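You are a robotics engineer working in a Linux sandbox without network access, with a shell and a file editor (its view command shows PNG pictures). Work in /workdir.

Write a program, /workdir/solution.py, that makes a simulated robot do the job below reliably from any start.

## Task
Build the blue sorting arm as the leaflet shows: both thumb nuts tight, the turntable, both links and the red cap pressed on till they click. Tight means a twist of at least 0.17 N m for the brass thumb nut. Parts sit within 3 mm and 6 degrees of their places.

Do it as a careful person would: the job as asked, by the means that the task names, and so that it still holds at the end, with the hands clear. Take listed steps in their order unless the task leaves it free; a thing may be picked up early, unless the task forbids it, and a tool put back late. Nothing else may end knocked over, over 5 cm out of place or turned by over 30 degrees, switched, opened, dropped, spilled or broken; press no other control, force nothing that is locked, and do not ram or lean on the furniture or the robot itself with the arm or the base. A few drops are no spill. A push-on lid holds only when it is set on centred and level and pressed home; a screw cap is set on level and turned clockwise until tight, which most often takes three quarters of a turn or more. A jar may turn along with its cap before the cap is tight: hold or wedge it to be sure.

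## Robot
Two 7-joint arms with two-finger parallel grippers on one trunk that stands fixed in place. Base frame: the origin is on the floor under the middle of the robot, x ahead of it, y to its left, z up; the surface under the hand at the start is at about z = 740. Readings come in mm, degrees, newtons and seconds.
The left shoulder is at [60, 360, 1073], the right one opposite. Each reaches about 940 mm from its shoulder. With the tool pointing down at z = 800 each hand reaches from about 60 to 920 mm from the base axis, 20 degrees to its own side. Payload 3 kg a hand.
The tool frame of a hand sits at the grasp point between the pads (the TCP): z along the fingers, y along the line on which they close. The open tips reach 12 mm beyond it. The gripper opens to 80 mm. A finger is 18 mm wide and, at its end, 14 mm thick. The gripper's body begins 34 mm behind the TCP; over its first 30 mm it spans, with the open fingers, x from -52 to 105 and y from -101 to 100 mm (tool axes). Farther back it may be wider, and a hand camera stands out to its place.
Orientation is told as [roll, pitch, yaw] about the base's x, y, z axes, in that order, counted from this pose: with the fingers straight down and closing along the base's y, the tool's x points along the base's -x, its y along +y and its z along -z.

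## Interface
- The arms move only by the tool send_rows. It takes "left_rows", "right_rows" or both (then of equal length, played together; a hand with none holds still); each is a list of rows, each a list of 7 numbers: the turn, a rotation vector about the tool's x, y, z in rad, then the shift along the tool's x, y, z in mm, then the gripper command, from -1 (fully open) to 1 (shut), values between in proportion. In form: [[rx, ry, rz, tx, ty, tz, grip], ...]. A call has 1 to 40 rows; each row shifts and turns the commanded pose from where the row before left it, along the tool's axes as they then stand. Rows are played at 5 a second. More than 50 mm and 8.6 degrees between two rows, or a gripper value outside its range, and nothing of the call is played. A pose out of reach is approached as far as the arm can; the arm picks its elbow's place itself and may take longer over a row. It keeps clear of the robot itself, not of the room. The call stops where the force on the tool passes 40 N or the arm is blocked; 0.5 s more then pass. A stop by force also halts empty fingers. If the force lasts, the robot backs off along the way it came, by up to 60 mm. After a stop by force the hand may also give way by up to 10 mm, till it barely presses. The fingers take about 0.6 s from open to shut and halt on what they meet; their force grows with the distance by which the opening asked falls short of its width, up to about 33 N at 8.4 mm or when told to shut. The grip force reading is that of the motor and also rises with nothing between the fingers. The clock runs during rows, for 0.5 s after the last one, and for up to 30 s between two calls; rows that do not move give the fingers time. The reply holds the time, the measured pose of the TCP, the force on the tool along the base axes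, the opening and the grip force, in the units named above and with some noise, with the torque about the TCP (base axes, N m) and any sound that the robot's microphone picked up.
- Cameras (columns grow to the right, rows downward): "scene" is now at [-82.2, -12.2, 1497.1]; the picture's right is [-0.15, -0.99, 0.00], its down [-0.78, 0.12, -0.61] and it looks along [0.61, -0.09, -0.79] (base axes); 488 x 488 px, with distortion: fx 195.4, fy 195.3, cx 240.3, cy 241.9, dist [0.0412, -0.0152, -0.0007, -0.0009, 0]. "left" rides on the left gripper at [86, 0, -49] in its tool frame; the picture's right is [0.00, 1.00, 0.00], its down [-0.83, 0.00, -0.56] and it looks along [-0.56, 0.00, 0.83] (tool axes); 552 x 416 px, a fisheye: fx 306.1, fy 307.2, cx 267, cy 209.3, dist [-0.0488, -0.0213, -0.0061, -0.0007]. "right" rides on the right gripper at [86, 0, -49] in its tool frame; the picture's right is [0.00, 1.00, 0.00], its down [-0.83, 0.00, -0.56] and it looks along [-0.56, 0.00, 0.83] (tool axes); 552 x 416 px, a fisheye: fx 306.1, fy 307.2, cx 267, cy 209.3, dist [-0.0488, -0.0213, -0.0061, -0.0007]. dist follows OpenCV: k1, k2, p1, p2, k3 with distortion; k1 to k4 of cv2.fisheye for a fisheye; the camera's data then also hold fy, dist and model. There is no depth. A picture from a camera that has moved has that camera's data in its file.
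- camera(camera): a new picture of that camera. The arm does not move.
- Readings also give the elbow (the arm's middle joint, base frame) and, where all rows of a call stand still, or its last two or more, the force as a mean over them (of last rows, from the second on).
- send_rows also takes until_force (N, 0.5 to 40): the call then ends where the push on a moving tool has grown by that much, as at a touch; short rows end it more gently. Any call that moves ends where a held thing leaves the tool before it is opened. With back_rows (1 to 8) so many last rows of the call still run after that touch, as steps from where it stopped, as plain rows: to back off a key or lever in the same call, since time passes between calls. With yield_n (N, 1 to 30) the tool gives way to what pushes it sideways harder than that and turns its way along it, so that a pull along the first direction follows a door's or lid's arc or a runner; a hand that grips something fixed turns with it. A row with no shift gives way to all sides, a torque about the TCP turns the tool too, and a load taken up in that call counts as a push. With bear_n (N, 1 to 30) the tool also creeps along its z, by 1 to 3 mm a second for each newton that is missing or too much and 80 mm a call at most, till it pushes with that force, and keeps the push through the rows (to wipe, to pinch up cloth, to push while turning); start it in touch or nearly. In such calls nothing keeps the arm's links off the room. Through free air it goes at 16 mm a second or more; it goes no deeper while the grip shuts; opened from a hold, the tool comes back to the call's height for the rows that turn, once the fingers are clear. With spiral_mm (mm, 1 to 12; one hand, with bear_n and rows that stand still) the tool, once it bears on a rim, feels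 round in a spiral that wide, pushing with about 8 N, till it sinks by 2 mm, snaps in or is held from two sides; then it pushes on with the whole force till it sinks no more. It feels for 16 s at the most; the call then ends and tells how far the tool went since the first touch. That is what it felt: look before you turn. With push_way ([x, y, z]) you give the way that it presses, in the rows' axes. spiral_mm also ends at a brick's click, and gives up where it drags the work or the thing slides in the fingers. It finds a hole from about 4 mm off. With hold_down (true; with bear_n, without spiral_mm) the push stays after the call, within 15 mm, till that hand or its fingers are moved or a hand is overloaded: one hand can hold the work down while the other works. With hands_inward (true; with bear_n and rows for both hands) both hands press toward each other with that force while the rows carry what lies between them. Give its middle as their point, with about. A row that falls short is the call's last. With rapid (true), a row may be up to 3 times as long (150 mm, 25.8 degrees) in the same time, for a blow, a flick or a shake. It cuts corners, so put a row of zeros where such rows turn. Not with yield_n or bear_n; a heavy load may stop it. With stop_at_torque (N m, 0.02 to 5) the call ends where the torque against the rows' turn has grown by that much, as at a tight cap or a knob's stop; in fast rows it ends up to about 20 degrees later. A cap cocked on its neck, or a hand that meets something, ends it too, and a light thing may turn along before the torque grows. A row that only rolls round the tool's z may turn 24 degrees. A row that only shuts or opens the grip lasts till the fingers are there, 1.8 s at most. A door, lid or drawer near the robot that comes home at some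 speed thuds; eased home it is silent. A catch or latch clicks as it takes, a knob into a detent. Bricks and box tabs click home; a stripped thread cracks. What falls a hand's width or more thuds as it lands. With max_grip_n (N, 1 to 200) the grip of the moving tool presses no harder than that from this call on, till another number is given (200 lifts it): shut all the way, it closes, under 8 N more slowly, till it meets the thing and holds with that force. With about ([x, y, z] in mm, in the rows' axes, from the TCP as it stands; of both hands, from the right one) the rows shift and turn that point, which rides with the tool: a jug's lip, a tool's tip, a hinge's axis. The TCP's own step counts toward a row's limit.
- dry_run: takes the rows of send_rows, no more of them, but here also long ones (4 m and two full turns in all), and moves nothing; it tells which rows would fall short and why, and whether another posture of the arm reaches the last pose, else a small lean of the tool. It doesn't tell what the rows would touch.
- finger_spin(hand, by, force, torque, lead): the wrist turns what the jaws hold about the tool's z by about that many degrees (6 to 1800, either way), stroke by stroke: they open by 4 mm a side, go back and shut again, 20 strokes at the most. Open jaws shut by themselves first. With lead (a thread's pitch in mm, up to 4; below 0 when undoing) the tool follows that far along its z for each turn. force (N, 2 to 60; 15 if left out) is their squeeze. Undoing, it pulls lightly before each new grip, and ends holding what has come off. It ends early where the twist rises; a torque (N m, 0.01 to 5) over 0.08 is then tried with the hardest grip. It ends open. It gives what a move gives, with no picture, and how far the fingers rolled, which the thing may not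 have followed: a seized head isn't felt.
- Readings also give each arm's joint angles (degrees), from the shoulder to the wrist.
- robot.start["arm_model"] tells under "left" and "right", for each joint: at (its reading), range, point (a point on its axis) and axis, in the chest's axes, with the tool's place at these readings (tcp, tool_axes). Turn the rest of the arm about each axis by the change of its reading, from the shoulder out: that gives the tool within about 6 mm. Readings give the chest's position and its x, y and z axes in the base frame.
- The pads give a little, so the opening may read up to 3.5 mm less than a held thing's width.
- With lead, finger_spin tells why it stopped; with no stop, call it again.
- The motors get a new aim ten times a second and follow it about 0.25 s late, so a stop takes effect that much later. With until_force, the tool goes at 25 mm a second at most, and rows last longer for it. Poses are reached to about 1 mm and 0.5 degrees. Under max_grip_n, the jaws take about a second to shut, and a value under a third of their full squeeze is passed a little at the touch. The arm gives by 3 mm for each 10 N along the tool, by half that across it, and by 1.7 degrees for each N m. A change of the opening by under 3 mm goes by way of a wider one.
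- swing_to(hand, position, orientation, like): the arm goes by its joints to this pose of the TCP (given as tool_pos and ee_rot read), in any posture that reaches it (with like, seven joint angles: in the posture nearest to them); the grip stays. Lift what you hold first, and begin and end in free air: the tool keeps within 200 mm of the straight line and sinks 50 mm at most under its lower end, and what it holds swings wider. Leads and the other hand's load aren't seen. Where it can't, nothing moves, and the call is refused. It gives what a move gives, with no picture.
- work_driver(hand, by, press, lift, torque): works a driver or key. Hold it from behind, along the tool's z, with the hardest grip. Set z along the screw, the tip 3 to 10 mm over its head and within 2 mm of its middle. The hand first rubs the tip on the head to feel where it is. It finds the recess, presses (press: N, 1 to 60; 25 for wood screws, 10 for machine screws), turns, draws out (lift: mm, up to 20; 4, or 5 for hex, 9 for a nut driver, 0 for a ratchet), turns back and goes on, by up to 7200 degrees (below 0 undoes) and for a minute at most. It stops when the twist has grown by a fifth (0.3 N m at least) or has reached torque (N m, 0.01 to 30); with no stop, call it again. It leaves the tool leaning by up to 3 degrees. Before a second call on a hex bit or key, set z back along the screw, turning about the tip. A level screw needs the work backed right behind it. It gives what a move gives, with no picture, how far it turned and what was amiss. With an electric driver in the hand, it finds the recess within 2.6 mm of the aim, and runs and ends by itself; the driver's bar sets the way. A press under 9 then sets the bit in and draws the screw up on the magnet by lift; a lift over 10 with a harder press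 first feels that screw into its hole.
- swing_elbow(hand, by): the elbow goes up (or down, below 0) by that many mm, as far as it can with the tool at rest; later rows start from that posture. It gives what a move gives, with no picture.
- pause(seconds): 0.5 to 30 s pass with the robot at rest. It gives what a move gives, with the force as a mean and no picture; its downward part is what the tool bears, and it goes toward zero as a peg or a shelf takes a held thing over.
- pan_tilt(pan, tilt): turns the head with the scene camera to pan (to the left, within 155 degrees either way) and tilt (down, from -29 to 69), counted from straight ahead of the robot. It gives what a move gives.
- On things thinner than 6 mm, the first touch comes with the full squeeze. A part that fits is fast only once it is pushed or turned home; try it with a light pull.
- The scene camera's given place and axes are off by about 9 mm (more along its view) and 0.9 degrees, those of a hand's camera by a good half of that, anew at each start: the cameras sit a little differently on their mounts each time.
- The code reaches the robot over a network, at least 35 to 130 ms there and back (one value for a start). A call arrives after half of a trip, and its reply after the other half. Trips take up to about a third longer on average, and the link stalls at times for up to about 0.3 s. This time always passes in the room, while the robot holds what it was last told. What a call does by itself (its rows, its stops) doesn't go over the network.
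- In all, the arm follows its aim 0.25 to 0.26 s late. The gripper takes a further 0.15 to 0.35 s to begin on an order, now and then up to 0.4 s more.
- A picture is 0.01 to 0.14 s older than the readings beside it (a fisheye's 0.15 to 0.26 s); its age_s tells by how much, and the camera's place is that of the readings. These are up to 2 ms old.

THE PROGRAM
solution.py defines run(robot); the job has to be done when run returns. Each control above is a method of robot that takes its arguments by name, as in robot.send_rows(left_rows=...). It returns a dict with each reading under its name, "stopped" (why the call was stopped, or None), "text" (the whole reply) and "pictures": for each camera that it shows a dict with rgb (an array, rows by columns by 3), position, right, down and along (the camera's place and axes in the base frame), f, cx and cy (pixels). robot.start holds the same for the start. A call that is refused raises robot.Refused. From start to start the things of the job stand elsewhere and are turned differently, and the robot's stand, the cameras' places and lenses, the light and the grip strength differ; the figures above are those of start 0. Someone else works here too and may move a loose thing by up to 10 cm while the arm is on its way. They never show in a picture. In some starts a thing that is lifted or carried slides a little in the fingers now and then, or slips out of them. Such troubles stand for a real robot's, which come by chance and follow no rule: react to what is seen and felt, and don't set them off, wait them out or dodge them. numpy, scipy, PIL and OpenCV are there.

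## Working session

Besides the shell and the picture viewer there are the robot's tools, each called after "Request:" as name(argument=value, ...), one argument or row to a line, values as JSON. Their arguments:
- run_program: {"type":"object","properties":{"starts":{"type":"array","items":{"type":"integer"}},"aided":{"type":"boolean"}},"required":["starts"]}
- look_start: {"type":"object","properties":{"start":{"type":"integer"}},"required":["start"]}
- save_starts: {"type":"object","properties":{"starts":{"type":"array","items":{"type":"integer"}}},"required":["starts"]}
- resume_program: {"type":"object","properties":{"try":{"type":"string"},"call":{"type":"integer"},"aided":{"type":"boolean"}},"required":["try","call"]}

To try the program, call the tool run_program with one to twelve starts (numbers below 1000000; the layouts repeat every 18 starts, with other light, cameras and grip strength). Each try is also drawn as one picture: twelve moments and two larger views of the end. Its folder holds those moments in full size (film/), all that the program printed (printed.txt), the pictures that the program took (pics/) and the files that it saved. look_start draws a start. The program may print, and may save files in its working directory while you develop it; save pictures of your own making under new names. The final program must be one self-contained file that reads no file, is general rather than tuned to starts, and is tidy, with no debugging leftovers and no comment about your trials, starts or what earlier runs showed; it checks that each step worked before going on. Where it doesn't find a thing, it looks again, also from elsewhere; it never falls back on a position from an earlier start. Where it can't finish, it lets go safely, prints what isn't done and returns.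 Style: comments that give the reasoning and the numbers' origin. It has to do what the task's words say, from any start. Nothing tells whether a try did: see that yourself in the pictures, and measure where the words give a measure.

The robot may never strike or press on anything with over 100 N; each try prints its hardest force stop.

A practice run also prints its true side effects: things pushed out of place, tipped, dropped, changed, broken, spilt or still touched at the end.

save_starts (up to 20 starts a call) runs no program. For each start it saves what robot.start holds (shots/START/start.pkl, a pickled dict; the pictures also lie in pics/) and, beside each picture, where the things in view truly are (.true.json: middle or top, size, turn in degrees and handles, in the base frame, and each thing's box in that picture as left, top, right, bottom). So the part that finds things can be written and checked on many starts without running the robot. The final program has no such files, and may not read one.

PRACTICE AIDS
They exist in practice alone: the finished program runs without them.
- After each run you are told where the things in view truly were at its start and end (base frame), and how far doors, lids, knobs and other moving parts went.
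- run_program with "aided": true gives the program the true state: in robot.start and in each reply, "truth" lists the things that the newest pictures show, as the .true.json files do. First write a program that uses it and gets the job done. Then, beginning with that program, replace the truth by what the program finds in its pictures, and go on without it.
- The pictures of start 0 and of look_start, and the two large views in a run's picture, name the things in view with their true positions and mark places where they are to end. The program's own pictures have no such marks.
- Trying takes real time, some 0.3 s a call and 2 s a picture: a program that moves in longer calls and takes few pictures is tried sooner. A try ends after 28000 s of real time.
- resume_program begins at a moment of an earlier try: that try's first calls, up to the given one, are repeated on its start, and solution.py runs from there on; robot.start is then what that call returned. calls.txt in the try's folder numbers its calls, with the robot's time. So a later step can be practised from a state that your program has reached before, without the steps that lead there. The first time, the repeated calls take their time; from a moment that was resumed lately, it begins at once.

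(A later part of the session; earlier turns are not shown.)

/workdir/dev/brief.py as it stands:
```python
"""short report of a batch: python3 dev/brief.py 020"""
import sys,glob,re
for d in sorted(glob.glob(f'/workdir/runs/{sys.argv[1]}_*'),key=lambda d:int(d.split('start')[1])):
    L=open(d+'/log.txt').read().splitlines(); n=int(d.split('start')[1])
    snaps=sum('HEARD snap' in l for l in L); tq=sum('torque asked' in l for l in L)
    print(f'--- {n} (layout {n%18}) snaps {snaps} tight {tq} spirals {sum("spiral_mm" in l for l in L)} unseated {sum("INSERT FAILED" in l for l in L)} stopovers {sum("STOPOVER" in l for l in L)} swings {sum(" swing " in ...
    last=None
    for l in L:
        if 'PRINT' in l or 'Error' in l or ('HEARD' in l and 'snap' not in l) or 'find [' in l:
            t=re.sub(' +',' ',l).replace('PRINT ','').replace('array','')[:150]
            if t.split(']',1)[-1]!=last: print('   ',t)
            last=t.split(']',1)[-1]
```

```bash
cd /workdir; python3 dev/brief.py 037 | cut -c1-220; echo; sed -n 1,200p runs/037_start75/log.txt | cut -c1-200 | head -120
```

```text
--- 72 (layout 0) snaps 4 tight 2 spirals 2 unseated 0 stopovers 0 swings 3 lag 0 [1361.6] end, cpu 156 pictures 124
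    [1361.6] The sorting arm is built.
--- 73 (layout 1) snaps 4 tight 2 spirals 3 unseated 0 stopovers 2 swings 6 lag 1 [1612.5] end, cpu 220 pictures 149
    [ 120.0] large servo: it slipped out of the fingers
    [ 120.0] find [('large servo', ([629.1, -95.9, 856.5]))]
    [ 629.9] right thumb nut: it is not to be seen
    [ 629.9] find [('right thumb nut', ([467.9, 17.1, 755. ]))]
    [1240.2] right link: it has moved since it was measured
    [1612.5] The sorting arm is built.
--- 74 (layout 2) snaps 4 tight 2 spirals 3 unseated 0 stopovers 0 swings 4 lag 0 [1323.8] end, cpu 131 pictures 122
    [1323.8] The sorting arm is built.
--- 75 (layout 3) snaps 0 tight 2 spirals 1 unseated 0 stopovers 3 swings 11 lag 18 [1204.3] end, cpu 233 pictures 102
    [ 272.1] left thumb nut: it slipped out of the fingers
    [ 272.1] find [('left thumb nut', ([475.4, 28.7, 843.6]))]
    [ 813.8] turntable: the hand can not bring it there as it is held
    [ 821.2] turntable: it slipped out of the fingers
    [ 821.2] find [('turntable', ([582.3, 102.3, 906.6]))]
    [1157.4] turntable: the hand can not bring it there as it is held
    [1162.6] turntable: the right hand has no clear way there
    [1169.0] turntable: the right hand was stopped on its way (stopped in row 10 (right hand): the arm was blocked (hand on something outside); the comman
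    [1171.4] turntable: the right hand was stopped on its way (stopped in row 2 (right hand): the arm was blocked; the commanded pose is now the measured 
    [1174.0] turntable: the right hand was stopped on its way (stopped in row 3 (right hand): the arm was blocked; the commanded pose is now the measured 
    [1176.5] turntable: the right hand was stopped on its way (stopped in row 3 (right hand): the arm was blocked (hand on something outside); the command
    [1181.5] turntable: the right hand was stopped on its way (stopped in row 2 (right hand): the arm was blocked (hand on something outside); the command
    [1184.0] turntable: the right hand was stopped on its way (stopped in row 3 (right hand): the arm was blocked; the commanded pose is now the measured 
    [1186.6] turntable: the right hand was stopped on its way (stopped in row 3 (right hand): the arm was blocked (hand on something outside); the command
    [1191.8] turntable: the right hand was stopped on its way (stopped in row 3 (right hand): the arm was blocked; the commanded pose is now the measured 
    [1194.3] setting down: the right hand was stopped on its way (stopped in row 3 (right hand): the arm was blocked; the commanded pose is now the measur
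    [1196.9] setting down: the right hand was stopped on its way (stopped in row 2 (right hand): the arm was blocked; the commanded pose is now the measur
    [1199.8] setting down: the right hand was stopped on its way (stopped in row 3 (right hand): the arm was blocked (hand on something outside); the comm
    [1201.3] clearing the hands: the right hand was stopped on its way (stopped in row 2 (right hand): the arm was blocked; the commanded pose is now the 
    [1204.3] clearing the hands: the right hand was stopped on its way (stopped in row 3 (right hand): the arm was blocked; the commanded pose is now the 
    [1204.3] Not done: turntable, right side plate, left side plate, right small servo, left small servo, bridge, right link, left link, electromagnet, wo
--- 76 (layout 4) snaps 4 tight 2 spirals 6 unseated 0 stopovers 0 swings 5 lag 0 [1476.3] end, cpu 156 pictures 133
    [ 69.9] find [('right thumb nut', None)]
    [1062.7] right link: it has moved since it was measured
    [1476.3] The sorting arm is built.
--- 77 (layout 5) snaps 4 tight 2 spirals 2 unseated 0 stopovers 1 swings 4 lag 1 [1407.9] end, cpu 166 pictures 136
    [1317.7] #668 {} [560.4 17. 909. ] F [-0.9 0.6 -0.1] o 0.0 stopped in row 11 (right hand): the held thing left the tool HEARD thud 
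    [1318.8] red cap: it slipped out of the fingers
    [1318.8] find [('red cap', ([561.6, 15.3, 898.2]))]
    [1407.9] The sorting arm is built.
--- 78 (layout 6) snaps 4 tight 2 spirals 2 unseated 1 stopovers 1 swings 3 lag 0 [1458.5] end, cpu 270 pictures 141
    [ 125.6] large servo: the large servo is not where it was
    [ 125.6] find [('large servo', ([ 633.8, -310.7, 764.3]))]
    [1458.5] The sorting arm is built.
--- 79 (layout 7) snaps 4 tight 2 spirals 5 unseated 1 stopovers 3 swings 44 lag 1 [1770.9] end, cpu 183 pictures 147
    [ 418.1] right thumb nut: the right hand has no clear way there
    [ 570.0] right thumb nut: the right hand was stopped on its way (stopped in row 15 (right hand): the arm was blocked; the commanded pose is now the me
    [1770.9] The sorting arm is built.
--- 81 (layout 9) snaps 4 tight 2 spirals 0 unseated 0 stopovers 0 swings 2 lag 0 [1316.5] end, cpu 149 pictures 126
    [1316.5] The sorting arm is built.
--- 82 (layout 10) snaps 4 tight 2 spirals 2 unseated 0 stopovers 3 swings 6 lag 0 [1551.6] end, cpu 215 pictures 146
    [ 840.8] right small servo: it slipped out of the fingers
    [ 840.8] find [('right small servo', ([649.3, 217.2, 803.9]))]
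    [1551.6] The sorting arm is built.
--- 86 (layout 14) snaps 4 tight 2 spirals 3 unseated 1 stopovers 0 swings 7 lag 0 [2052.1] end, cpu 584 pictures 220
    [ 661.8] turntable: the turntable is not where it was
    [ 661.8] find [('turntable', ([ 525.6, -145.8, 758.6]))]
    [ 720.7] turntable: it slipped out of the fingers
    [ 720.7] find [('turntable', ([718.9, -45. , 841.7]))]
    [ 796.0] turntable: matmul: Input operand 0 does not have enough dimensions (has 0, gufunc core with signature (n?,k),(k,m?)->(n?,m?) requires 1)
    [ 796.0] Error Traceback (most recent call last):
    ValueError: matmul: Input operand 0 does not have enough dimensions (has 0, gufunc core with signature (n?,k),(k,m?)->(n?,m?) requires 1)
    [ 796.0] find [('large servo', ([728.6, -44.9, 780.8])), ('clamp plate', ([718.9, -45.2, 795.5]))]
    [ 953.2] find [('large servo', ([727.1, -29.5, 771.2]))]
    [1024.6] clamp plate: it is not to be seen
    [1024.6] find [('clamp plate', ([502.1, 16. , 748.6]))]
    [1088.0] clamp plate: it is not to be seen
    [1088.0] find [('clamp plate', ([ 514.8, -112.4, 765.8]))]
    [1165.7] turntable: it slipped out of the fingers
    [1165.7] find [('turntable', ([719.9, -44.6, 844. ]))]
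    [1250.4] turntable: matmul: Input operand 0 does not have enough dimensions (has 0, gufunc core with signature (n?,k),(k,m?)->(n?,m?) requires 1)
    [1250.4] Error Traceback (most recent call last):
    ValueError: matmul: Input operand 0 does not have enough dimensions (has 0, gufunc core with signature (n?,k),(k,m?)->(n?,m?) requires 1)
    [1250.4] find [('large servo', ([728.9, -45.2, 780.8]))]
    [1565.2] left small servo: it slipped out of the fingers
    [1565.2] find [('left small servo', ([699.6, 248. , 804.1]))]
    [2052.1] The sorting arm is built.
--- 88 (layout 16) snaps 4 tight 2 spirals 1 unseated 0 stopovers 0 swings 8 lag 0 [1308.3] end, cpu 130 pictures 119
    [1308.3] The sorting arm is built.

[  29.9]       swing right True [  35.   39.    2.   83.   10.   73. -147.] 
[ 111.0]   measure v14 large servo True 0.65 [ 565.6 -111.6  746.9   -0.    -0.6 -131. ] 
[ 111.0] base [569.8   5.  748.2   0.   -0.1  -0.1] leaflet [175.9  -2.9  -9.    0.   30.   -1.5]
[ 111.0]    large servo [ 565.6 -111.6  746.9   -0.    -0.6 -131. ]
[ 111.0]    left thumb nut [ 410.5    8.   748.2    2.1    0.6 -129.4]
[ 111.0]    right thumb nut [547.1 157.9 747.8  -1.3  -0.9 129. ]
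[ 111.0]    turntable [ 418.6 -156.9  747.9   -0.1   -0.4    0.5]
[ 111.0]    bridge [ 405.5 -244.1  747.7    0.5   -0.2  -89.4]
[ 111.0]    electromagnet [ 331.4 -293.3  740.1    0.4   -1.2 -159.6]
[ 111.0]    wooden head [316.8 105.  753.2  92.   -1.2 101. ]
[ 111.0]    forearm [ 549.9 -230.3  756.8   -0.4   -0.5   -0.3]
[ 111.0]    red cap [339.1 -36.5 752.5 175.5   1.3 -20.1]
[ 111.0] == large servo #68
[ 116.7]   measure v16 large servo True 0.67 [ 565.3 -111.3  748.     0.     0.  -131.5] 
[ 116.7]   take right w 20.0 tcp [10.  0. 30.] tilt 0 yaw 48 cost 0.6 home
[ 137.2]   taken o 19.7 miss [-0.1  0.  -0.1 -0.   0.1  0. ]
[ 142.8]   hold v18 [0.64, 0.64]  change [-1.2 -0.2  0.   0.6 -2.6  0.5] 
[ 142.8]   seat at [569.8   5.  757.    0.    0.   -0.1] tilt 0 #88
[ 152.2]       #94 {'until_force': 3} [580.4   5.4 799.1] F [-0.4  2.2 -1. ] o 19.7 stopped in row 4 (right hand): touch  
[ 153.6]       #95 {'bear_n': 6} [580.7   5.3 798.9] F [-1.   0.6  4.9] o 19.7   
[ 158.2]       #96 {'bear_n': 6, 'spiral_mm': 3} [580.    5.4 786. ] F [0.  0.5 0.5] o 19.7 stopped in row 4 (right hand): it sank and bears again, or is held fro  
[ 158.2]   seated short -1.0  [-2.   0.4 -0.5 -0.5  2.6 -1.1]
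[ 170.6]   verify v20 True 0.68 [ 0.1 -0.3 -0.1  0.2  0.1  0. ]  base [570.   5.  -0.]
[ 170.6] == clamp plate #107
[ 178.4]       swing left True [-23. -22.  16. 153.  11.  48. -45.] 
[ 180.2]       swing left True [ 12.   1.   1. 153.  -0.  26. -47.] 
[ 187.4]   measure v22 clamp plate True 0.92 [415.2 240.3 756.7  -0.   -0.2  -0. ] 
[ 187.4]   take right w 36.0 tcp [-0.  0. 14.] tilt 0 yaw 90 cost 2.4 home
[ 199.1]       swing right True [  8.   0.  11. 122.   5.  56. -31.] 
[ 201.3]       swing right True [ 57.  44.   3.  91.  -3.  45. -29.] 
[ 213.3]   taken o 35.2 miss [ 0.3 -0.  -0.3  0.   0.2 -0. ]
[ 217.1]   hold v24 [0.8, 0.8]  change [ 0.6 -0.1  0.1 -0.5 -0.4  0.4] 
[ 217.1]   seat at [570.    4.9 793.    0.    0.  180. ] tilt 0 #136
[ 224.4]       #139 {'until_force': 3} [570.    6.4 806.6] F [ 0.5 -0.3  0.1] o 35.2 stopped in row 13 (right hand): touch  
[ 224.4]   seated short -0.3  [-0.2 -0.6 -0.3 -0.4 -0.1  0.1]
[ 235.1]   verify v26 True 0.73 [0.3 0.6 0.1 0.3 0.4 0.2]  base [569.7   4.9  -0.1]
[ 235.1] == left thumb nut #149
[ 241.9]   measure v28 left thumb nut True 0.69 [ 410.3    7.4  748.2    0.     2.8 -178.8] 
[ 241.9]   take left w 24.5 tcp [-0.  -0.  20.9] tilt 3 yaw 1 cost 2.4 home
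[ 252.2]       swing left True [  9. -15.   3. 147.  -1.  47.  13.] 
[ 254.0]       swing left True [ 44.  10.   1. 140.  -5.  28.  51.] 
[ 268.6]   taken o 22.2 miss [-0.9 -0.  -0.1  0.  -0.3  0. ]
[ 270.8]       #173 {} [475.3  30.  856.9] F [0.8 0.2 0.3] o 0.0 stopped in row 8 (left hand): the held thing left the tool  
[ 270.8]       lag left 15 [99.7 54.5] [ 31.  17.   7. 132.  -7.  30.   9.]
[ 272.1] PRINT left thumb nut: it slipped out of the fingers
[ 272.1] == left thumb nut #174
[ 272.1]   find [('left thumb nut', array([475.4,  28.7, 843.6]))]
[ 298.0]   measure v34 left thumb nut True 0.71 [416.9   9.7 748.    0.    0.  101.6] 
[ 304.6]   measure v36 left thumb nut True 0.72 [ 416.8    9.7  748.     0.     0.  -171.4] 
[ 304.6]   take left w 24.5 tcp [ 2.1 -0.  17.1] tilt 15 yaw 9 cost 2.8 home
[ 318.5]   taken o 23.3 miss [ 0.5  0.  -0.2 -0.   0.2  0. ]
[ 323.3]   hold v38 [0.73, 0.72]  change [-0.3  0.1 -0.6  0.1  0.5 -0. ] 
[ 323.3]   seat at [569.8  60.8 804.    0.    0.  119.9] tilt 15 #207
[ 329.8]       #211 {'until_force': 3} [568.8  61.  826.4] F [ 0.1  0.9 -0.8] o 22.5 stopped in row 4 (left hand): touch  
[ 331.2]       #212 {'bear_n': 6} [569.1  62.8 820.2] F [-0.9  2.4  3.6] o 22.5   
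[ 331.2]   seated short -0.3  [ 0.3 -0.5 -0.3  0.  -0.2 -0.2]
[ 342.3]   verify v40 True 0.88 [-0.2  0.5  6.4  0.6  2.1 -0. ]  base [569.8   4.7   0. ]
[ 420.7]       #234 {'by': 1080} [569.2  61.4 817.3] F [0.7 0.  0.1] o 35.5   1080.0
[ 482.8]       #235 {'by': 1080} [569.   61.2 816. ] F [-0.7  0.1  0.2] o 35.5   920.0
[ 508.4]       #236 {'by': 1080} [568.9  61.3 815.6] F [ 0.  -0.2  0.3] o 35.4 the twist at the wrist rose to the torque asked for  149.0
[ 514.1]       swing left True [   8.   23.   26.  119.  -16.   45. -164.] 
[ 515.7]       swing left True [  34.   17.    1.  120.   -0.   42. -165.] 
[ 519.0]   verify v43 True 0.84 [ 1.  -0.1  0.8 -1.4 -2.1  0. ]  base [568.9   5.1   0.3]
[ 519.0] == right thumb nut #247
[ 526.2]   measure v45 right thumb nut True 0.66 [548.  157.  748.1  -0.    4.4 164.4] 
[ 526.2]   take left w 24.5 tcp [-0.  -0.  15.4] tilt 4 yaw -46 cost 1.2 home
[ 542.8]   taken o 23.9 miss [-0.6 -0.  -0.5  0.   0.  -0. ]
[ 555.2]   hold v48 [0.78, 0.79] TWO change [ 0.3  0.3 -1.2 -0.9  4.5  0. ] 
[ 555.2]   seat at [569.1 -50.9 804.    0.    0.   90.3] tilt 0 #271
[ 563.7]       #276 {'until_force': 3} [569.3 -49.7 817.3] F [ 0.   0.  -0.3] o 23.8 stopped in row 7 (left hand): touch  
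[ 563.7]   seated short -0.3  [ 0.5 -0.4 -0.3  0.   0.   0.1]
[ 573.6]   verify v50 True 0.86 [ 0.7 -0.6  6.6 -2.4 -0.4  0. ]  base [568.9   5.6   0.1]
[ 654.7]       #295 {'by': 1080} [569.1 -51.1 816.8] F [-0.3 -0.1  0.5] o 37.7   1070.0
[ 716.0]       #296 {'by': 1080} [568.8 -51.  813.4] F [-0.1  0.6 -0.2] o 35.7   900.0
[ 750.0]       #297 {'by': 1080} [568.8 -50.8 813. ] F [0.  0.4 0.9] o 35.7 the twist at the wrist rose to the torque asked for  184.0
[ 757.2]   verify v53 True 0.91 [ 0.8  0.1  0.6 -0.4 -0.4  0. ]  base [568.4   5.2  -0.1]
[ 757.2] == turntable #304
[ 770.5]   measure v55 turntable True 0.80 [ 418.7 -157.1  748.     0.     0.     0.5] 
[ 770.5]   take left w 56.0 tcp [ 0.  0. 13.] tilt 0 yaw -90 cost 2.4 home
[ 796.9]   taken o 55.2 miss [-0.4 -0.   0.6  0.   0.  -0. ]
[ 813.8]   hold v58 [0.4, 0.73] TWO change [ 4.4 -0.7  5.2  0.2 39.3  0.4] 
[ 813.8] PRINT turntable: the hand can not bring it there as it is held
[ 813.8] == turntable #338
[ 813.8]   hold v59 [0.82, 0.82]  change [ 0.   0.  -0.  -0.1  0.  -0.1] 
[ 820.0]       #341 {} [584.  102.6 916.4] F [-0.7  0.8  0.5] o 0.0 stopped in row 10 (left hand): the held thing left the tool  
[ 820.0]       lag left 34 [385.9  95.8] [  2.  18.  26. 122. -19.  39. -24.]
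[ 821.2] PRINT turntable: it slipped out of the fingers
[ 821.2] == turntable #342
[ 821.2]   find [('turntable', array([582.3, 102.3, 906.6]))]
[ 853.9]   measure v64 turntable True 0.86 [ 629.6  101.2  777.6 -180.    21.3 -129.9] 
[ 861.5]   measure v66 turntable True 0.84 [629.4 101.  777.3 179.9 -21.3  50. ] 
[ 883.0]   measure v68 left link True 0.84 [645.8 189.5 748.2  -0.6  -0.5  -0.3] 
[ 883.0]   take left w 6.0 tcp [ 0.  0. 60.] tilt 1 yaw -0 cost 9.4 STOPOVER [ 539.  -144.9  751.1] steep 90
[ 917.6]   taken o 5.4 miss [-0.8  0.   0.5 -0.  -0.2  0. ]
[ 933.7]   hold v71 [0.92, 0.89] TWO change [ 0.6  0.1 -0.   0.2 -0.3  0.5] 
[ 938.4]       #389 {'until_force': 3} [ 485.2 -145.9  794.9] F [-0.1 -0.7  0.2] o 5.4 stopped in row 4 (left hand): touch  
[ 938.4]   lowered [ 1.1 -0.   0.1  0.1 -0.1 -0.1] tilt 42
[ 946.5]       swing left True [ 13.  -7.   4. 135. -38.  52.   4.] 
[ 948.5]       swing left True [-24. -40.   1. 154.   1.  66. -23.] 
[ 959.2]   measure v73 left link True 0.79 [ 516.4 -146.6  751.9   90.3    1.8  -89.5] 
[ 959.2] == turntable #408
[ 967.6]   measure v75 turntable True 0.69 [629.1 100.9 777.  179.9 -21.5  49.9] 
[ 993.7]   measure v77 right link True 0.78 [645.  139.6 748.3  -0.   -0.3   0. ] 
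[ 993.7]   take right w 6.0 tcp [ 0.  0. 60.] tilt 0 yaw 0 cost 9.5 STOPOVER [529.6 111.1 751.1] steep 90
[1035.5]   taken o 5.5 miss [-0.1 -0.   0.2 -0.  -0.1  0. ]
[1060.1]   hold v80 [0.81, 0.88] TWO change [ 0.4 -0.4 -0.7 -0.1  0.   2.5] 
[1064.5]       #453 {'until_force': 3} [504.  156.  795.4] F [-0.3  0.1 -0.6] o 5.5 stopped in row 3 (right hand): touch  
[1064.5]   lowered [-0.8  1.  -0.  -0.1  0.3  0.2] tilt 42
[1089.8]   measure v82 right link True 0.90 [ 519.5  127.5  751.1   90.     0.  -148.2] 
[1089.8] == turntable #469
[1096.0]   measure v84 turntable True 0.86 [ 629.5  101.1  777.4  179.9   20.9 -129.8] 
[1096.0]   take right w 56.0 tcp [-0.  36.2 -2. ] tilt 46 yaw 130 cost 23.8 STOPOVER [ 669.5 -415.1  739.2] steep 0
[1129.9]   taken o 56.9 miss [ 0.1 -0.  -0.2  0.  -0.2 -0. ]
[1157.4]   hold v87 [0.6, 0.82] TWO change [ 3.5  0.  -2.6  7.3 -0.5  7.1] 
[1157.4] PRINT turntable: the hand can not bring it there as it is held
[1157.4] == turntable #500
[1157.4]   hold v88 [0.91, 0.91]  change [-0.  -0.   0.1  0.   0.1  0. ] 
[1162.6] PRINT turntable: the right hand has no clear way there
[1162.6] == turntable #503
[1162.6]   hold v89 [0.91, 0.91]  change [ 0.1 -0.  -0.   0.1 -0.4 -0. ] 
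```

View /workdir/runs/037_start75/film.png

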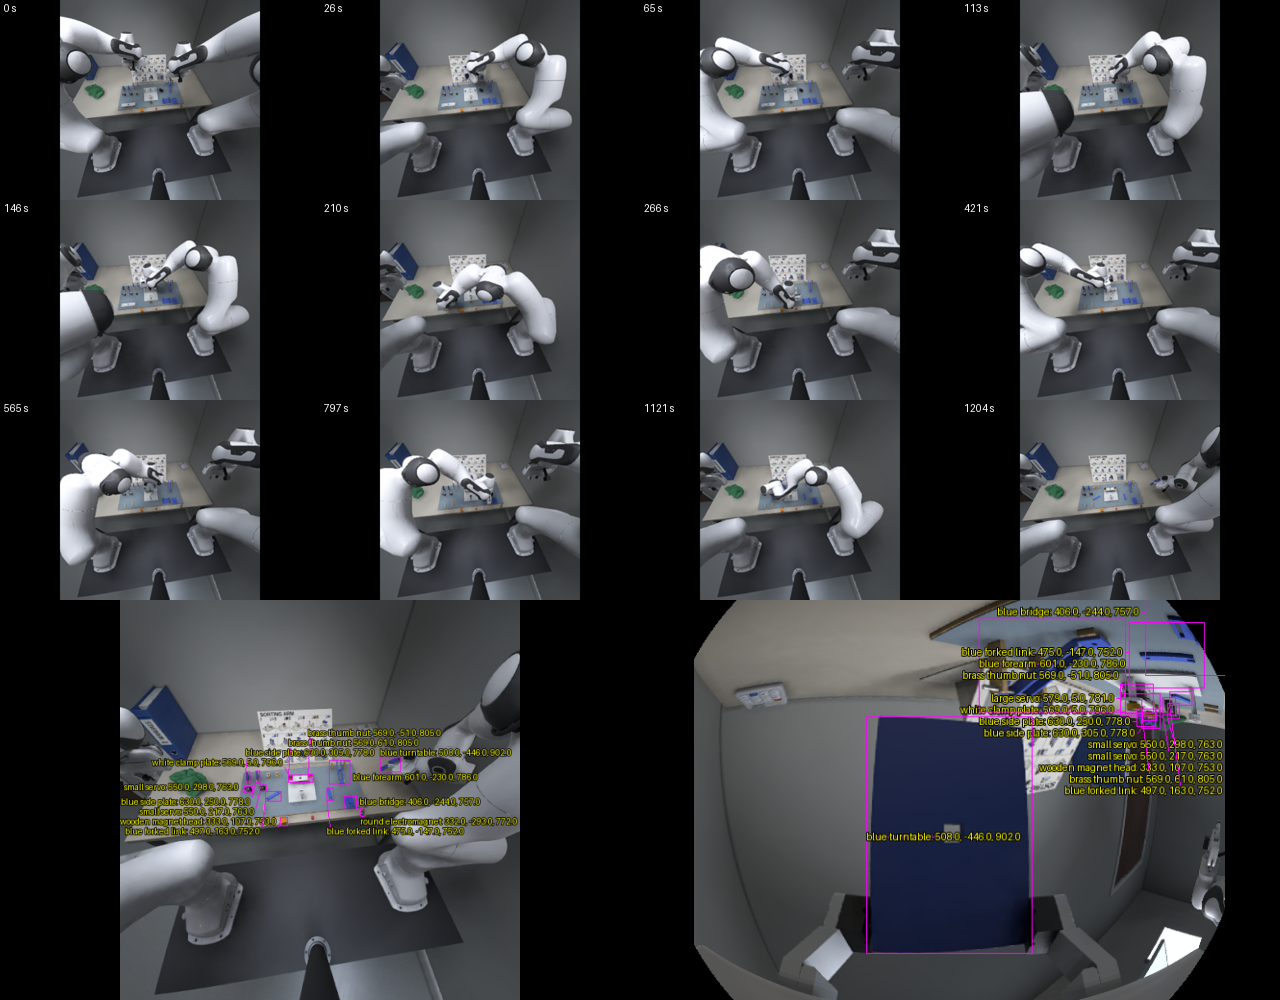

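```bash
cd /workdir; sed -n 120,150p runs/037_start75/log.txt | cut -c1-250; cat dev/st.py; ls runs/037_start75 runs/037_start75/film
```

```text
[1162.6]   hold v89 [0.91, 0.91]  change [ 0.1 -0.  -0.   0.1 -0.4 -0. ] 
[1169.0]       #506 {} [ 545.2 -481.   907.6] F [-0.9  0.3  0. ] o 56.8 stopped in row 10 (right hand): the arm was blocked (hand on something  
[1169.0]       lag right 11 [10.8  0.6] [ -17.    9.  -11.  146.  110.   57. -153.]
[1169.0] PRINT turntable: the right hand was stopped on its way (stopped in row 10 (right hand): the arm was blocked (hand on something outside); the commanded pose is now the measured one)
[1169.0] == turntable #506
[1169.0]   hold v90 [0.91, 0.91]  change [-0.   0.  -0.1  0.   0.2  0. ] 
[1171.4]       #509 {} [ 543.1 -481.2  908.4] F [ 1.  -0.7 -0.6] o 56.8 stopped in row 2 (right hand): the arm was blocked  
[1171.4]       lag right 13 [67.9  0. ] [ -17.    9.  -11.  146.  110.   57. -153.]
[1171.4] PRINT turntable: the right hand was stopped on its way (stopped in row 2 (right hand): the arm was blocked; the commanded pose is now the measured one)
[1171.4] == turntable #509
[1171.4]   hold v91 [0.91, 0.91]  change [-0.   0.   0.  -0.   0.1 -0. ] 
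[1174.0]       #512 {} [ 537.3 -481.1  911.6] F [-0.5  0.  -0.1] o 56.8 stopped in row 3 (right hand): the arm was blocked  
[1174.0]       lag right 13 [64.3  0.1] [ -17.    7.  -11.  147.  109.   57. -153.]
[1174.0] PRINT turntable: the right hand was stopped on its way (stopped in row 3 (right hand): the arm was blocked; the commanded pose is now the measured one)
[1174.0] == turntable #512
[1174.0]   hold v92 [0.92, 0.91]  change [ 0.  0. -0. -0. -0. -0.] 
[1176.5]       #515 {} [ 533.8 -479.2  913.1] F [ 0.4 -0.8 -0.8] o 56.8 stopped in row 3 (right hand): the arm was blocked (hand on something   
[1176.5]       lag right 13 [67.6  0.6] [ -17.    7.  -11.  148.  108.   57. -152.]
[1176.5] PRINT turntable: the right hand was stopped on its way (stopped in row 3 (right hand): the arm was blocked (hand on something outside); the commanded pose is now the measured one)
[1176.5] == turntable #515
[1176.5]   hold v93 [0.92, 0.92]  change [ 0.  -0.   0.   0.  -0.1  0. ] 
[1179.1]       #518 {} [ 531.4 -477.6  914. ] F [ 0.8  0.5 -1.6] o 56.8 stopped in row 3 (right hand): the arm was blocked (hand on something   
[1179.1]       lag right 13 [68.6  0.4] [ -17.    6.  -11.  148.  108.   58. -152.]
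[1179.1] PRINT turntable: the right hand was stopped on its way (stopped in row 3 (right hand): the arm was blocked (hand on something outside); the commanded pose is now the measured one)
[1179.1] == turntable #518
[1179.1]   hold v94 [0.91, 0.91]  change [ 0.  0. -0. -0.  0.  0.] 
[1181.5]       #521 {} [ 529.3 -477.8  915.2] F [0.2 0.  0.7] o 56.8 stopped in row 2 (right hand): the arm was blocked (hand on something   
[1181.5]       lag right 13 [67.8  0.1] [ -17.    6.  -11.  148.  108.   58. -152.]
[1181.5] PRINT turntable: the right hand was stopped on its way (stopped in row 2 (right hand): the arm was blocked (hand on something outside); the commanded pose is now the measured one)
[1181.5] == turntable #521
[1181.5]   hold v95 [0.9, 0.9]  change [ 0. -0. -0.  0. -0.  0.] 
"""state(run, i): job rebuilt with the kinematic Mock at a logged picture"""
from mock import *
def state(d,i):
    SS=pickle.load(open('/workdir/runs/'+d+'/shots.pkl','rb')); n=int(d.split('start')[1]); s=SS[i]
    r=Mock(n%18); job=Job(r); room=job.room
    for t,p in zip((room.base,room.board,room.racks,room.leaflet,*room.parts),s['poses']): t.pose=p
    for p,f in zip(room.parts,s['flags']): p.fitted,p.fast=f
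    for k,(a,(o,p)) in enumerate(zip(room.arms,s['arms'])):
        a.pose=a.aim=p; a.opening=a.asked=o; a.joints=s['joints'][k] if 'joints' in s else a.chain.solve(p[None])[0][0]
        m=r.arms[a.side]; m.pose,m.joints,m.opening=p,a.joints,o
    return job,SS
def p6(T):
    return None if T is None else np.r_[T[:3, 3], Rotation.from_matrix(T[:3, :3]).as_euler('xyz', degrees=True)].round(1)
runs/037_start75:
calls.txt
film
film.png
log.txt
pics
printed.txt
shots.pkl
solution.py

runs/037_start75/film:
00_0s.png
01_26s.png
02_65s.png
03_113s.png
04_146s.png
05_210s.png
06_266s.png
07_421s.png
08_565s.png
09_797s.png
10_1121s.png
11_1204s.png
```

```bash
cd /workdir; awk '/== turntable/{f=1} f{print} /== right side plate/{exit}' runs/037_start86/log.txt | cut -c1-200
```

```text
[ 647.7] == turntable #215
[ 652.5]   measure v44 turntable True 0.78 [ 525.6 -145.8  748.6   -0.    -0.  -145.2] 
[ 652.5]   take right w 56.0 tcp [ 0.  0. 13.] tilt 0 yaw 125 cost 1.3 home
[ 661.8]       shown turntable 0.24 2146
[ 661.8] PRINT turntable: the turntable is not where it was
[ 661.8] == turntable #224
[ 661.8]   find [('turntable', array([ 525.6, -145.8,  758.6]))]
[ 692.5]   measure v50 turntable True 0.79 [ 572.8 -204.1  748.6   -0.     0.    31.8] 
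[ 697.8]   measure v52 turntable True 0.82 [ 572.6 -204.1  748.5   -0.    -0.    31.6] 
[ 697.8]   take right w 56.0 tcp [-0.  0. 13.] tilt 0 yaw 122 cost 1.4 home
[ 704.4]       shown red cap 0.48 161
[ 715.8]   taken o 55.2 miss [-0.2 -0.   0.1  0.   0.2 -0. ]
[ 719.5]       #256 {} [718.9 -45.2 844.8] F [-0.1  0.5  0.2] o 0.6 stopped in row 14 (right hand): the held thing left the tool  
[ 720.7] PRINT turntable: it slipped out of the fingers
[ 720.7] == turntable #257
[ 720.7]   find [('turntable', array([718.9, -45. , 841.7]))]
[ 730.2]       shown large servo 0.38 891
[ 742.2]   verify v60 False 0.33 False  base [718.6 -44.9  -0.1]
[ 742.2]       shown clamp plate 0.40 2007
[ 756.1]   verify v64 False 0.36 False  base [718.9 -45.2  -0.1]
[ 790.0]   measure v66 turntable True 0.30 [719.7 -45.1 799.8  -0.    0.4  -0.3] 
[ 796.0]   measure v68 turntable True 0.42 [719.4 -44.5 800.    0.3   0.1  -0.3] 
[ 796.0] PRINT turntable: matmul: Input operand 0 does not have enough dimensions (has 0, gufunc core with signature (n?,k),(k,m?)->(n?,m?) requires 1)
[ 796.0] Error Traceback (most recent call last):
  File "solution.py", line 2643, in succeeds
    try: action(*arguments)
         ~~~~~~^^^^^^^^^^^^
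  File "solution.py", line 2596, in g
    out = f(self, *a, **k)
  File "solution.py", line 2499, in advance
    self.attempt(part)
    ~~~~~~~~~~~~^^^^^^
  File "solution.py", line 2468, in attempt
    planner = Planner(self.room, part)
  File "solution.py", line 2012, in __init__
    goal = room.goal(part, part.thread)
  File "solution.py", line 849, in goal
    guides = [mate.pose @ inv(mate.place) for mate in part.mates]
              ~~~~~~~~~~^~~~~~~~~~~~~~~~~
ValueError: matmul: Input operand 0 does not have enough dimensions (has 0, gufunc core with signature (n?,k),(k,m?)->(n?,m?) requires 1)

[ 796.0] == large servo #302
[ 796.0]   find [('large servo', array([728.6, -44.9, 780.8])), ('clamp plate', array([718.9, -45.2, 795.5]))]
[ 845.7]   measure v73 large servo True 0.51 [ 694.1   -2.8  785.5 -119.7   -6.  -101. ] 
[ 905.3]   measure v78 clamp plate True 0.52 [501.2  16.  746.3  -0.2  20.7  -0. ] 
[ 927.9]   measure v80 large servo True 0.36 [ 699.    -2.4  783.2 -119.1   -3.2  -97.4] 
[ 927.9]   PUSH large servo right tilt 28 tool [683.6  26.  782.6] move [  8.  -13.9   0. ]
[ 942.6]       shown large servo 0.50 214
[ 949.7]       #344 {'until_force': 6} [692.4  12.2 781.6] F [-0.4  0.8 -1. ] o 0.0 stopped in row 8 (right hand): touch  
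[ 953.2] == large servo #346
[ 953.2]   find [('large servo', array([727.1, -29.5, 771.2]))]
[ 997.6]   measure v86 large servo True 0.36 [ 761.6 -105.8  784.6  -61.6   74.8   29.2] 
[1016.9]   measure v88 large servo True 0.67 [719.5 -43.9 756.5  -0.   -0.   -2.3] 
[1016.9] == clamp plate #367
[1024.6]   measure v90 clamp plate False 0.60 None 
[1024.6] PRINT clamp plate: it is not to be seen
[1024.6] == clamp plate #373
[1024.6]   find [('clamp plate', array([502.1,  16. , 748.6]))]
[1068.7]   measure v95 clamp plate True 0.49 [ 512.4 -112.4  765.2   -0.5  -76.5 -179.6] 
[1088.0]   measure v97 clamp plate False 0.42 None 
[1088.0] PRINT clamp plate: it is not to be seen
[1088.0] == clamp plate #394
[1088.0]   find [('clamp plate', array([ 514.8, -112.4,  765.8]))]
[1134.2]   measure v102 clamp plate True 0.40 [718.6 -45.9 793.5   0.1   2.2   0.6] 
[1143.2]   measure v104 clamp plate True 0.48 [719.6 -45.7 792.1   0.    3.4   0. ] 
[1143.2] == turntable #415
[1150.6]   measure v106 turntable True 0.37 [720.1 -44.6 799.6   1.1  -0.4  -0.1] 
[1150.6]   take right w 56.0 tcp [ 0.  0. 11.] tilt 1 yaw 90 cost 1.1 home
[1164.5]       #429 {'until_force': 12} [719.9 -45.3 844.9] F [0.6 0.  0.1] o 0.0 stopped in row 9 (right hand): the held thing left the tool  
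[1165.7] PRINT turntable: it slipped out of the fingers
[1165.7] == turntable #430
[1165.7]   find [('turntable', array([719.9, -44.6, 844. ]))]
[1179.4]       shown large servo 0.41 1031
[1196.6]   verify v114 False 0.29 False  base [718.9 -45.2  -0.1]
[1196.6]       shown clamp plate 0.42 1934
[1211.6]   verify v118 True 0.47 [ 0.6 -0.5  0.5  0.   0.4  0.3]  base [719.1 -45.2  -0.1]
[1244.2]   measure v120 turntable True 0.30 [718.5 -45.  799.9  -0.3   0.3  -0.4] 
[1250.4]   measure v122 turntable True 0.37 [718.9 -45.2 799.8  -0.6   0.3  -0.4] 
[1250.4] PRINT turntable: matmul: Input operand 0 does not have enough dimensions (has 0, gufunc core with signature (n?,k),(k,m?)->(n?,m?) requires 1)
[1250.4] Error Traceback (most recent call last):
  File "solution.py", line 2643, in succeeds
    try: action(*arguments)
         ~~~~~~^^^^^^^^^^^^
  File "solution.py", line 2596, in g
    out = f(self, *a, **k)
  File "solution.py", line 2499, in advance
    self.attempt(part)
    ~~~~~~~~~~~~^^^^^^
  File "solution.py", line 2468, in attempt
    planner = Planner(self.room, part)
  File "solution.py", line 2012, in __init__
    goal = room.goal(part, part.thread)
  File "solution.py", line 849, in goal
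    guides = [mate.pose @ inv(mate.place) for mate in part.mates]
              ~~~~~~~~~~^~~~~~~~~~~~~~~~~
ValueError: matmul: Input operand 0 does not have enough dimensions (has 0, gufunc core with signature (n?,k),(k,m?)->(n?,m?) requires 1)

[1250.4] == large servo #475
[1250.4]   find [('large servo', array([728.9, -45.2, 780.8]))]
[1260.3]       swing right True [ 11.  33.   1. 106.   5.  21. -35.] 
[1262.5]       swing right True [  8.  42.   3.  84.  43.  49. -97.] 
[1297.5]   measure v127 large servo True 0.55 [716.4 -46.8 759.2  -1.2   5.    2.7] 
[1318.9]   measure v129 large servo True 0.59 [719.4 -46.2 756.    0.   -0.    2.6] 
[1318.9] == turntable #500
[1341.4]   measure v131 turntable True 0.42 [719.2 -45.3 799.9   0.1  -0.2  -0.2] 
[1341.4]   take right w 56.0 tcp [-0.  0. 11.] tilt 0 yaw 90 cost 0.9 home
[1356.7]   taken o 55.9 miss [ 0.   0.  -0.1 -0.   0.2 -0. ]
[1358.0]   hold v133 [0.75, 0.75]  change [ 0.1 -0.  -0.4 -0.2  0.1  0.1] 
[1358.0]   seat at [719.2 -45.9 799.    0.    0.    2. ] tilt 0 #517
[1367.3]       #523 {'until_force': 3} [719.6 -45.5 810.8] F [0.2 0.  1.8] o 55.9 stopped in row 7 (right hand): touch  
[1367.3]   seated short 1.2  [ 0.4  0.3  1.2 -0.  -0.  -0.1]
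[1368.7]       #524 {'bear_n': 8} [719.7 -45.1 809.7] F [-2.1 -0.7  8.1] o 55.9  HEARD snap 
[1368.7]   pressed click [ 0.5  0.7  0.1 -0.  -0.  -0.1]
[1382.8]   verify v135 True 0.78 [ 0.7 -0.3  0.4  0.3 -0.1  2.1]  base [719.1 -45.3  -0. ]
[1382.8] == right side plate #537
```

```bash
cd /workdir; awk '/== right thumb nut/{f=1} f{print} /== turntable/{exit}' runs/037_start79/log.txt | cut -c1-170
```

```text
[ 368.6] == right thumb nut #234
[ 378.6]   measure v42 right thumb nut True 0.82 [311.3 314.2 742.3  -0.   23.4 152.3] 
[ 378.6]   take right w 24.5 tcp [-0.   0.  20.9] tilt 23 yaw 120 cost 3.4 home
[ 383.7]       dry right hand would fall short: row 18 (row 18: the arm would meet the other arm; short by 10.0 mm and 2.0 degrees; no clear posture reaches the last pos
[ 383.7]       dry right hand would fall short: row 17, 18, 19 (row 17: the arm would meet the other arm; short by 22.0 mm and 3.0 degrees; no clear posture reaches the 
[ 383.7]       dry right hand would fall short: row 18, 19, 20, 21 (row 18: the arm would meet the other arm; short by 20.0 mm and 3.0 degrees; no clear posture reaches 
[ 389.0]       swing right True [ 42.   4.  -8. 115. -20.  65. -15.] 
[ 389.0]       swing right False [ 76.  54.   1.  74. -27.  61. -31.] 
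[ 392.9]       dry right hand would fall short: row 19 (row 19: the arm would meet the other arm; short by 42.0 mm and 7.0 degrees; no clear posture reaches the last pos
[ 392.9]       dry right hand would fall short: row 17, 18, 19 (row 17: the arm would meet the other arm; short by 22.0 mm and 3.0 degrees; no clear posture reaches the 
[ 396.4]       swing right True [ 36. -14. -14. 122. -20.  74.  -7.] 
[ 398.4]       swing right True [ 56.  20.  -7.  98. -23.  68. -19.] 
[ 398.4]       swing right False [ 76.  54.   1.  74. -27.  61. -31.] 
[ 398.4]       dry right hand would fall short: row 9, 10, 11, 12, 13, 14 (row 9: the arm would meet the other arm; short by 23.0 mm and 2.0 degrees; no clear posture re
[ 402.4]       dry right hand would fall short: row 18, 19 (row 18: the arm would meet the other arm; short by 10.0 mm and 2.0 degrees; no clear posture reaches the last
[ 402.4]       dry right hand would fall short: row 17, 18, 19 (row 17: the arm would meet the other arm; short by 11.0 mm and 2.0 degrees; no clear posture reaches the 
[ 406.1]       swing right True [ 58.  16.  -8. 108. -17.  60.  -1.] 
[ 406.1]       swing right False [ 76.  54.   1.  74. -27.  61. -31.] 
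[ 409.4]       dry right hand would fall short: row 17 (row 17: the arm would meet the other arm; short by 46.0 mm and 7.0 degrees; no clear posture reaches the last pos
[ 409.4]       dry right hand would fall short: row 15, 16, 17 (row 15: the arm would meet the other arm; short by 11.0 mm and 2.0 degrees; no clear posture reaches the 
[ 413.5]       swing right True [ 54.   6. -10. 110. -21.  68.  -6.] 
[ 413.5]       swing right False [ 76.  54.   1.  74. -27.  61. -31.] 
[ 416.4]       dry right hand would fall short: row 16 (row 16: the arm would meet the other arm; short by 10.0 mm and 2.0 degrees; no clear posture reaches the last pos
[ 416.4]       dry right hand would fall short: row 16 (row 16: the arm would meet the other arm; short by 29.0 mm and 7.0 degrees; no clear posture reaches the last pos
[ 418.1]       swing right False [ 76.  54.   1.  74. -27.  61. -31.] 
[ 418.1] PRINT right thumb nut: the right hand has no clear way there
[ 418.1] == right thumb nut #284
[ 429.3]   measure v44 right thumb nut True 0.76 [311.3 314.  742.5   0.   24.  154.2] 
[ 429.3]   take right w 24.5 tcp [-0.   0.  20.9] tilt 24 yaw -173 cost 3.3 home
[ 434.5]       dry right hand would fall short: row 25, 26 (row 25: the arm would meet the other arm; short by 11.0 mm and 2.0 degrees; no clear posture reaches the last
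[ 434.5]       dry right hand would fall short: row 23, 24, 25 (row 23: the arm would meet the other arm; short by 10.0 mm and 2.0 degrees; no clear posture reaches the 
[ 438.1]       swing right True [ 40. -15. -19. 128. -24.  68. -25.] 
[ 440.1]       swing right True [ 58.  19.  -9. 102. -26.  64. -58.] 
[ 440.1]       swing right False [ 76.  54.   1.  75. -28.  60. -91.] 
[ 447.2]       dry right hand would fall short: row 25, 26 (row 25: the arm would meet the other arm; short by 11.0 mm and 2.0 degrees; no clear posture reaches the last
[ 447.2]       dry right hand would fall short: row 23, 24, 25 (row 23: the arm would meet the other arm; short by 11.0 mm and 2.0 degrees; no clear posture reaches the 
[ 450.8]       swing right True [ 39. -15. -15. 122. -21.  75. -26.] 
[ 452.7]       swing right True [ 58.  19.  -7.  99. -25.  67. -59.] 
[ 452.7]       swing right False [ 76.  54.   1.  75. -28.  60. -91.] 
[ 452.7]       dry right hand would fall short: row 8, 9, 10, 11, 12, 13, 14 (row 8: the arm would meet the other arm; short by 11.0 mm and 2.0 degrees; no clear posture
[ 457.7]       dry right hand would fall short: row 27 (row 27: the arm would meet the other arm; short by 19.0 mm and 5.0 degrees; no clear posture reaches the last pos
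[ 457.7]       dry right hand would fall short: row 26, 27, 28 (row 26: the arm would meet the other arm; short by 17.0 mm and 5.0 degrees; no clear posture reaches the 
[ 461.7]       swing right True [ 58.  16.  -8. 109. -17.  59. -32.] 
[ 461.7]       swing right False [ 76.  54.   1.  75. -28.  60. -91.] 
[ 467.9]       dry right hand would fall short: row 24, 25 (row 24: the arm would meet the other arm; short by 9.0 mm and 2.0 degrees; no clear posture reaches the last 
[ 467.9]       dry right hand would fall short: row 23, 24, 25 (row 23: the arm would meet the other arm; short by 31.0 mm and 8.0 degrees; no clear posture reaches the 
[ 472.0]       swing right True [ 53.   6.  -9. 111. -21.  68. -37.] 
[ 472.0]       swing right False [ 76.  54.   1.  75. -28.  60. -91.] 
[ 476.3]       dry right hand would fall short: row 30, 31 (row 30: the arm would meet the other arm; short by 8.0 mm and 3.0 degrees; no clear posture reaches the last 
[ 476.3]       dry right hand would fall short: row 29, 30, 31 (row 29: the arm would meet the other arm; short by 15.0 mm and 6.0 degrees; no clear posture reaches the 
[ 478.1]       swing right False [ 76.  54.   1.  75. -28.  60. -91.] 
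[ 478.1] PRINT right thumb nut: the right hand has no clear way there
[ 478.1] == right thumb nut #340
[ 488.7]   measure v46 right thumb nut True 0.78 [311.  313.8 742.7   0.   24.2 153.2] 
[ 488.7]   take right w 24.5 tcp [-0.  -0.  20.9] tilt 24 yaw 6 cost 3.7 home
[ 495.9]       dry right hand would fall short: row 18, 19 (row 18: the arm would meet the other arm; short by 41.0 mm and 1.0 degrees; no clear posture reaches the last
[ 495.9]       dry right hand would fall short: row 17, 18, 19 (row 17: the arm would meet the other arm; short by 23.0 mm and 1.0 degrees; no clear posture reaches the 
[ 499.5]       swing right True [ 40. -15. -19. 128. -24.  68.  36.] 
[ 501.4]       swing right True [ 58.  19.  -9. 101. -26.  65.  63.] 
[ 501.4]       swing right False [ 77.  54.   1.  74. -28.  61.  89.] 
[ 504.9]       swing right True [ 21. -13.  -3. 124. -12.  72.  25.] 
[ 506.9]       swing right True [-14. -45.   2. 147.   2.  78. -13.] 
[ 512.1]       swing right True [ 32.   5.   1. 110. -13.  70.  38.] 
[ 512.1]       swing right False [ 77.  54.   1.  74. -28.  61.  89.] 
[ 512.1]       dry right hand would fall short: row 12, 13, 14, 15, 16, 17 (row 12: the arm would meet the other arm; short by 22.0 mm and 1.0 degrees; no clear posture 
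[ 514.5]       dry right hand would fall short: row 14, 15 (row 14: the arm would meet the other arm; short by 11.0 mm and 0.0 degrees; no clear posture reaches the last
[ 514.5]       dry right hand would fall short: row 14, 15 (row 14: the arm would meet the other arm; short by 31.0 mm and 2.0 degrees; no clear posture reaches the last
[ 519.0]       swing right True [ 52.  16.  -2. 108. -15.  60.  56.] 
[ 519.0]       swing right False [ 77.  54.   1.  74. -28.  61.  89.] 
[ 525.5]       dry right hand would fall short: row 16, 17 (row 16: the arm would meet the other arm; short by 21.0 mm and 1.0 degrees; no clear posture reaches the last
[ 525.5]       dry right hand would fall short: row 15, 16, 17 (row 15: the arm would meet the other arm; short by 10.0 mm and 0.0 degrees; no clear posture reaches the 
[ 530.1]       swing right True [ 54.   6. -10. 110. -21.  68.  54.] 
[ 530.1]       swing right False [ 77.  54.   1.  74. -28.  61.  89.] 
[ 534.9]       dry right hand would fall short: row 12 (row 12: the arm would meet the other arm; short by 31.0 mm and 2.0 degrees; no clear posture reaches the last pos
[ 534.9]       dry right hand would fall short: row 11, 12 (row 11: the arm would meet the other arm; short by 20.0 mm and 1.0 degrees; no clear posture reaches the last
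[ 536.6]       swing right False [ 77.  54.   1.  74. -28.  61.  89.] 
[ 536.6] PRINT right thumb nut: the right hand has no clear way there
[ 536.6] == right thumb nut #399
[ 552.1]   measure v48 right thumb nut True 0.77 [311.1 314.5 741.7  -0.   23.6 155.5] 
[ 552.1]   take right w 24.5 tcp [-0.  -0.  20.9] tilt 24 yaw 156 cost 3.8 home
[ 559.2]       dry right hand would fall short: row 23 (row 23: the arm would meet the other arm; short by 24.0 mm and 4.0 degrees; no clear posture reaches the last pos
[ 559.2]       dry right hand would fall short: row 21, 22, 23 (row 21: the arm would meet the other arm; short by 9.0 mm and 2.0 degrees; no clear posture reaches the l
[ 562.8]       swing right True [ 38. -15. -18. 130. -23.  67. -16.] 
[ 565.4]       swing right True [ 57.  19.  -9. 103. -26.  63. -39.] 
[ 565.4]       swing right False [ 76.  53.   1.  76. -28.  59. -63.] 
[ 570.0]       #426 {} [ 372.7 -398.1 1139.8] F [0.1 0.6 0.1] o 32.5 stopped in row 15 (right hand): the arm was blocked  
[ 570.0]       lag right 16 [28.7  5.1] [ 22. -49. -22. 148. -17.  80.   5.]
[ 570.0] PRINT right thumb nut: the right hand was stopped on its way (stopped in row 15 (right hand): the arm was blocked; the commanded pose is now the measured one)
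[ 570.0] == right thumb nut #426
[ 577.8]   measure v50 right thumb nut True 0.76 [311.2 314.2 742.6   0.   24.2 155.2] 
[ 577.8]   take right w 24.5 tcp [ 5.  -0.  18.1] tilt 15 yaw 129 cost 4.5 home
[ 599.5]   taken o 24.5 miss [ 0.6  0.  -0.4 -0.  -0.   0. ]
[ 603.8]   hold v52 [0.71, 0.7]  change [-1.1 -0.   0.9 -0.2  0.4  0.1] 
[ 603.8]   seat at [ 519.2   -1.   804.     0.    -0.  -120.1] tilt 30 #448
[ 609.1]       #451 {'until_force': 3} [516.6  -5.8 827.9] F [ 0.6 -0.1 -0.3] o 24.5 stopped in row 4 (right hand): touch  
[ 610.6]       #452 {'bear_n': 6} [516.6  -5.6 827.8] F [-1.4 -1.4  6.4] o 24.5   
[ 612.9]       #453 {'bear_n': 6, 'spiral_mm': 3} [517.5  -5.1 821.9] F [-0.2  0.5 -0.4] o 24.0 stopped in row 4 (right hand): it sank and bears again, or is held fro  
[ 612.9]   seated short -0.4  [-1.3  0.5 -0.4 -0.2  0.1  0.2]
[ 622.4]   verify v54 True 0.79 [ 0.3 -0.7  6.1 -3.3  1.9  0. ]  base [519.8  54.7  -0.2]
[ 702.7]       #476 {'by': 1080} [519.2  -1.4 814.3] F [0.  0.8 0. ] o 36.0   1080.0
[ 762.4]       #477 {'by': 1080} [518.8  -2.4 813.2] F [ 0.1 -0.1  0.5] o 35.9   910.0
[ 794.9]       #478 {'by': np.float64(1044.0000000000327)} [518.6  -2.6 813.1] F [-0.5  0.3 -1. ] o 35.9 the twist at the wrist rose to the torque asked for  184.0
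[ 801.7]   verify v57 True 0.81 [ 0.4 -0.2  0.2 -0.3 -0.2  0. ]  base [518.7  53.8  -0.6]
[ 801.7] == left thumb nut #485
[ 808.2]   measure v59 left thumb nut True 0.74 [314.  101.3 750.7 180.   88.8   1.8] 
[ 808.2]   take right w 24.5 tcp [ 7.1 -0.  16.5] tilt 46 yaw -178 cost 5.0 home
[ 826.5]   taken o 22.6 miss [ 0.2 -0.   0.1 -0.   0.2 -0. ]
[ 831.3]   hold v61 [0.59, 0.78]  change [ 0.4  0.2  0.4 -0.2  1.1  0.2] 
[ 831.3]   seat at [519.2 109.8 804.    0.    0.  -60.6] tilt 45 #503
[ 836.7]       #506 {'until_force': 3} [522.7 103.3 826.5] F [-0.6  0.3 -0.6] o 22.6 stopped in row 4 (right hand): touch  
[ 838.1]       #507 {'bear_n': 6} [522.7 104.2 821.2] F [-0.4  1.9  4.5] o 22.6   
[ 838.1]   seated short 0.0  [-0.6  0.2  0.   0.  -0.   0.1]
[ 861.6]   verify v63 True 0.84 [ 0.2  0.7  6.9  0.1  1.  -0. ]  base [518.8  53.3  -0.6]
[ 933.2]       #533 {'by': 1080} [519.1 109.6 816.2] F [-0.9  0.   0.3] o 35.6   1080.0
[ 993.3]       #534 {'by': 1080} [517.6 109.9 814.4] F [ 0.5  0.  -0.7] o 35.6   920.0
[1018.0]       #535 {'by': 1080} [517.7 110.3 814. ] F [-0.8  0.2  0.2] o 35.6 the twist at the wrist rose to the torque asked for  149.0
[1024.0]       swing left True [  -1.   13.   32.  133.  -13.   40. -168.] 
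[1025.7]       swing left True [  33.    7.    1.  134.   -0.   39. -165.] 
[1029.1]   verify v66 True 0.85 [ 1.1  0.6  0.  -0.5 -3.3  0. ]  base [517.5  54.1   0.1]
[1029.1] == turntable #546
```

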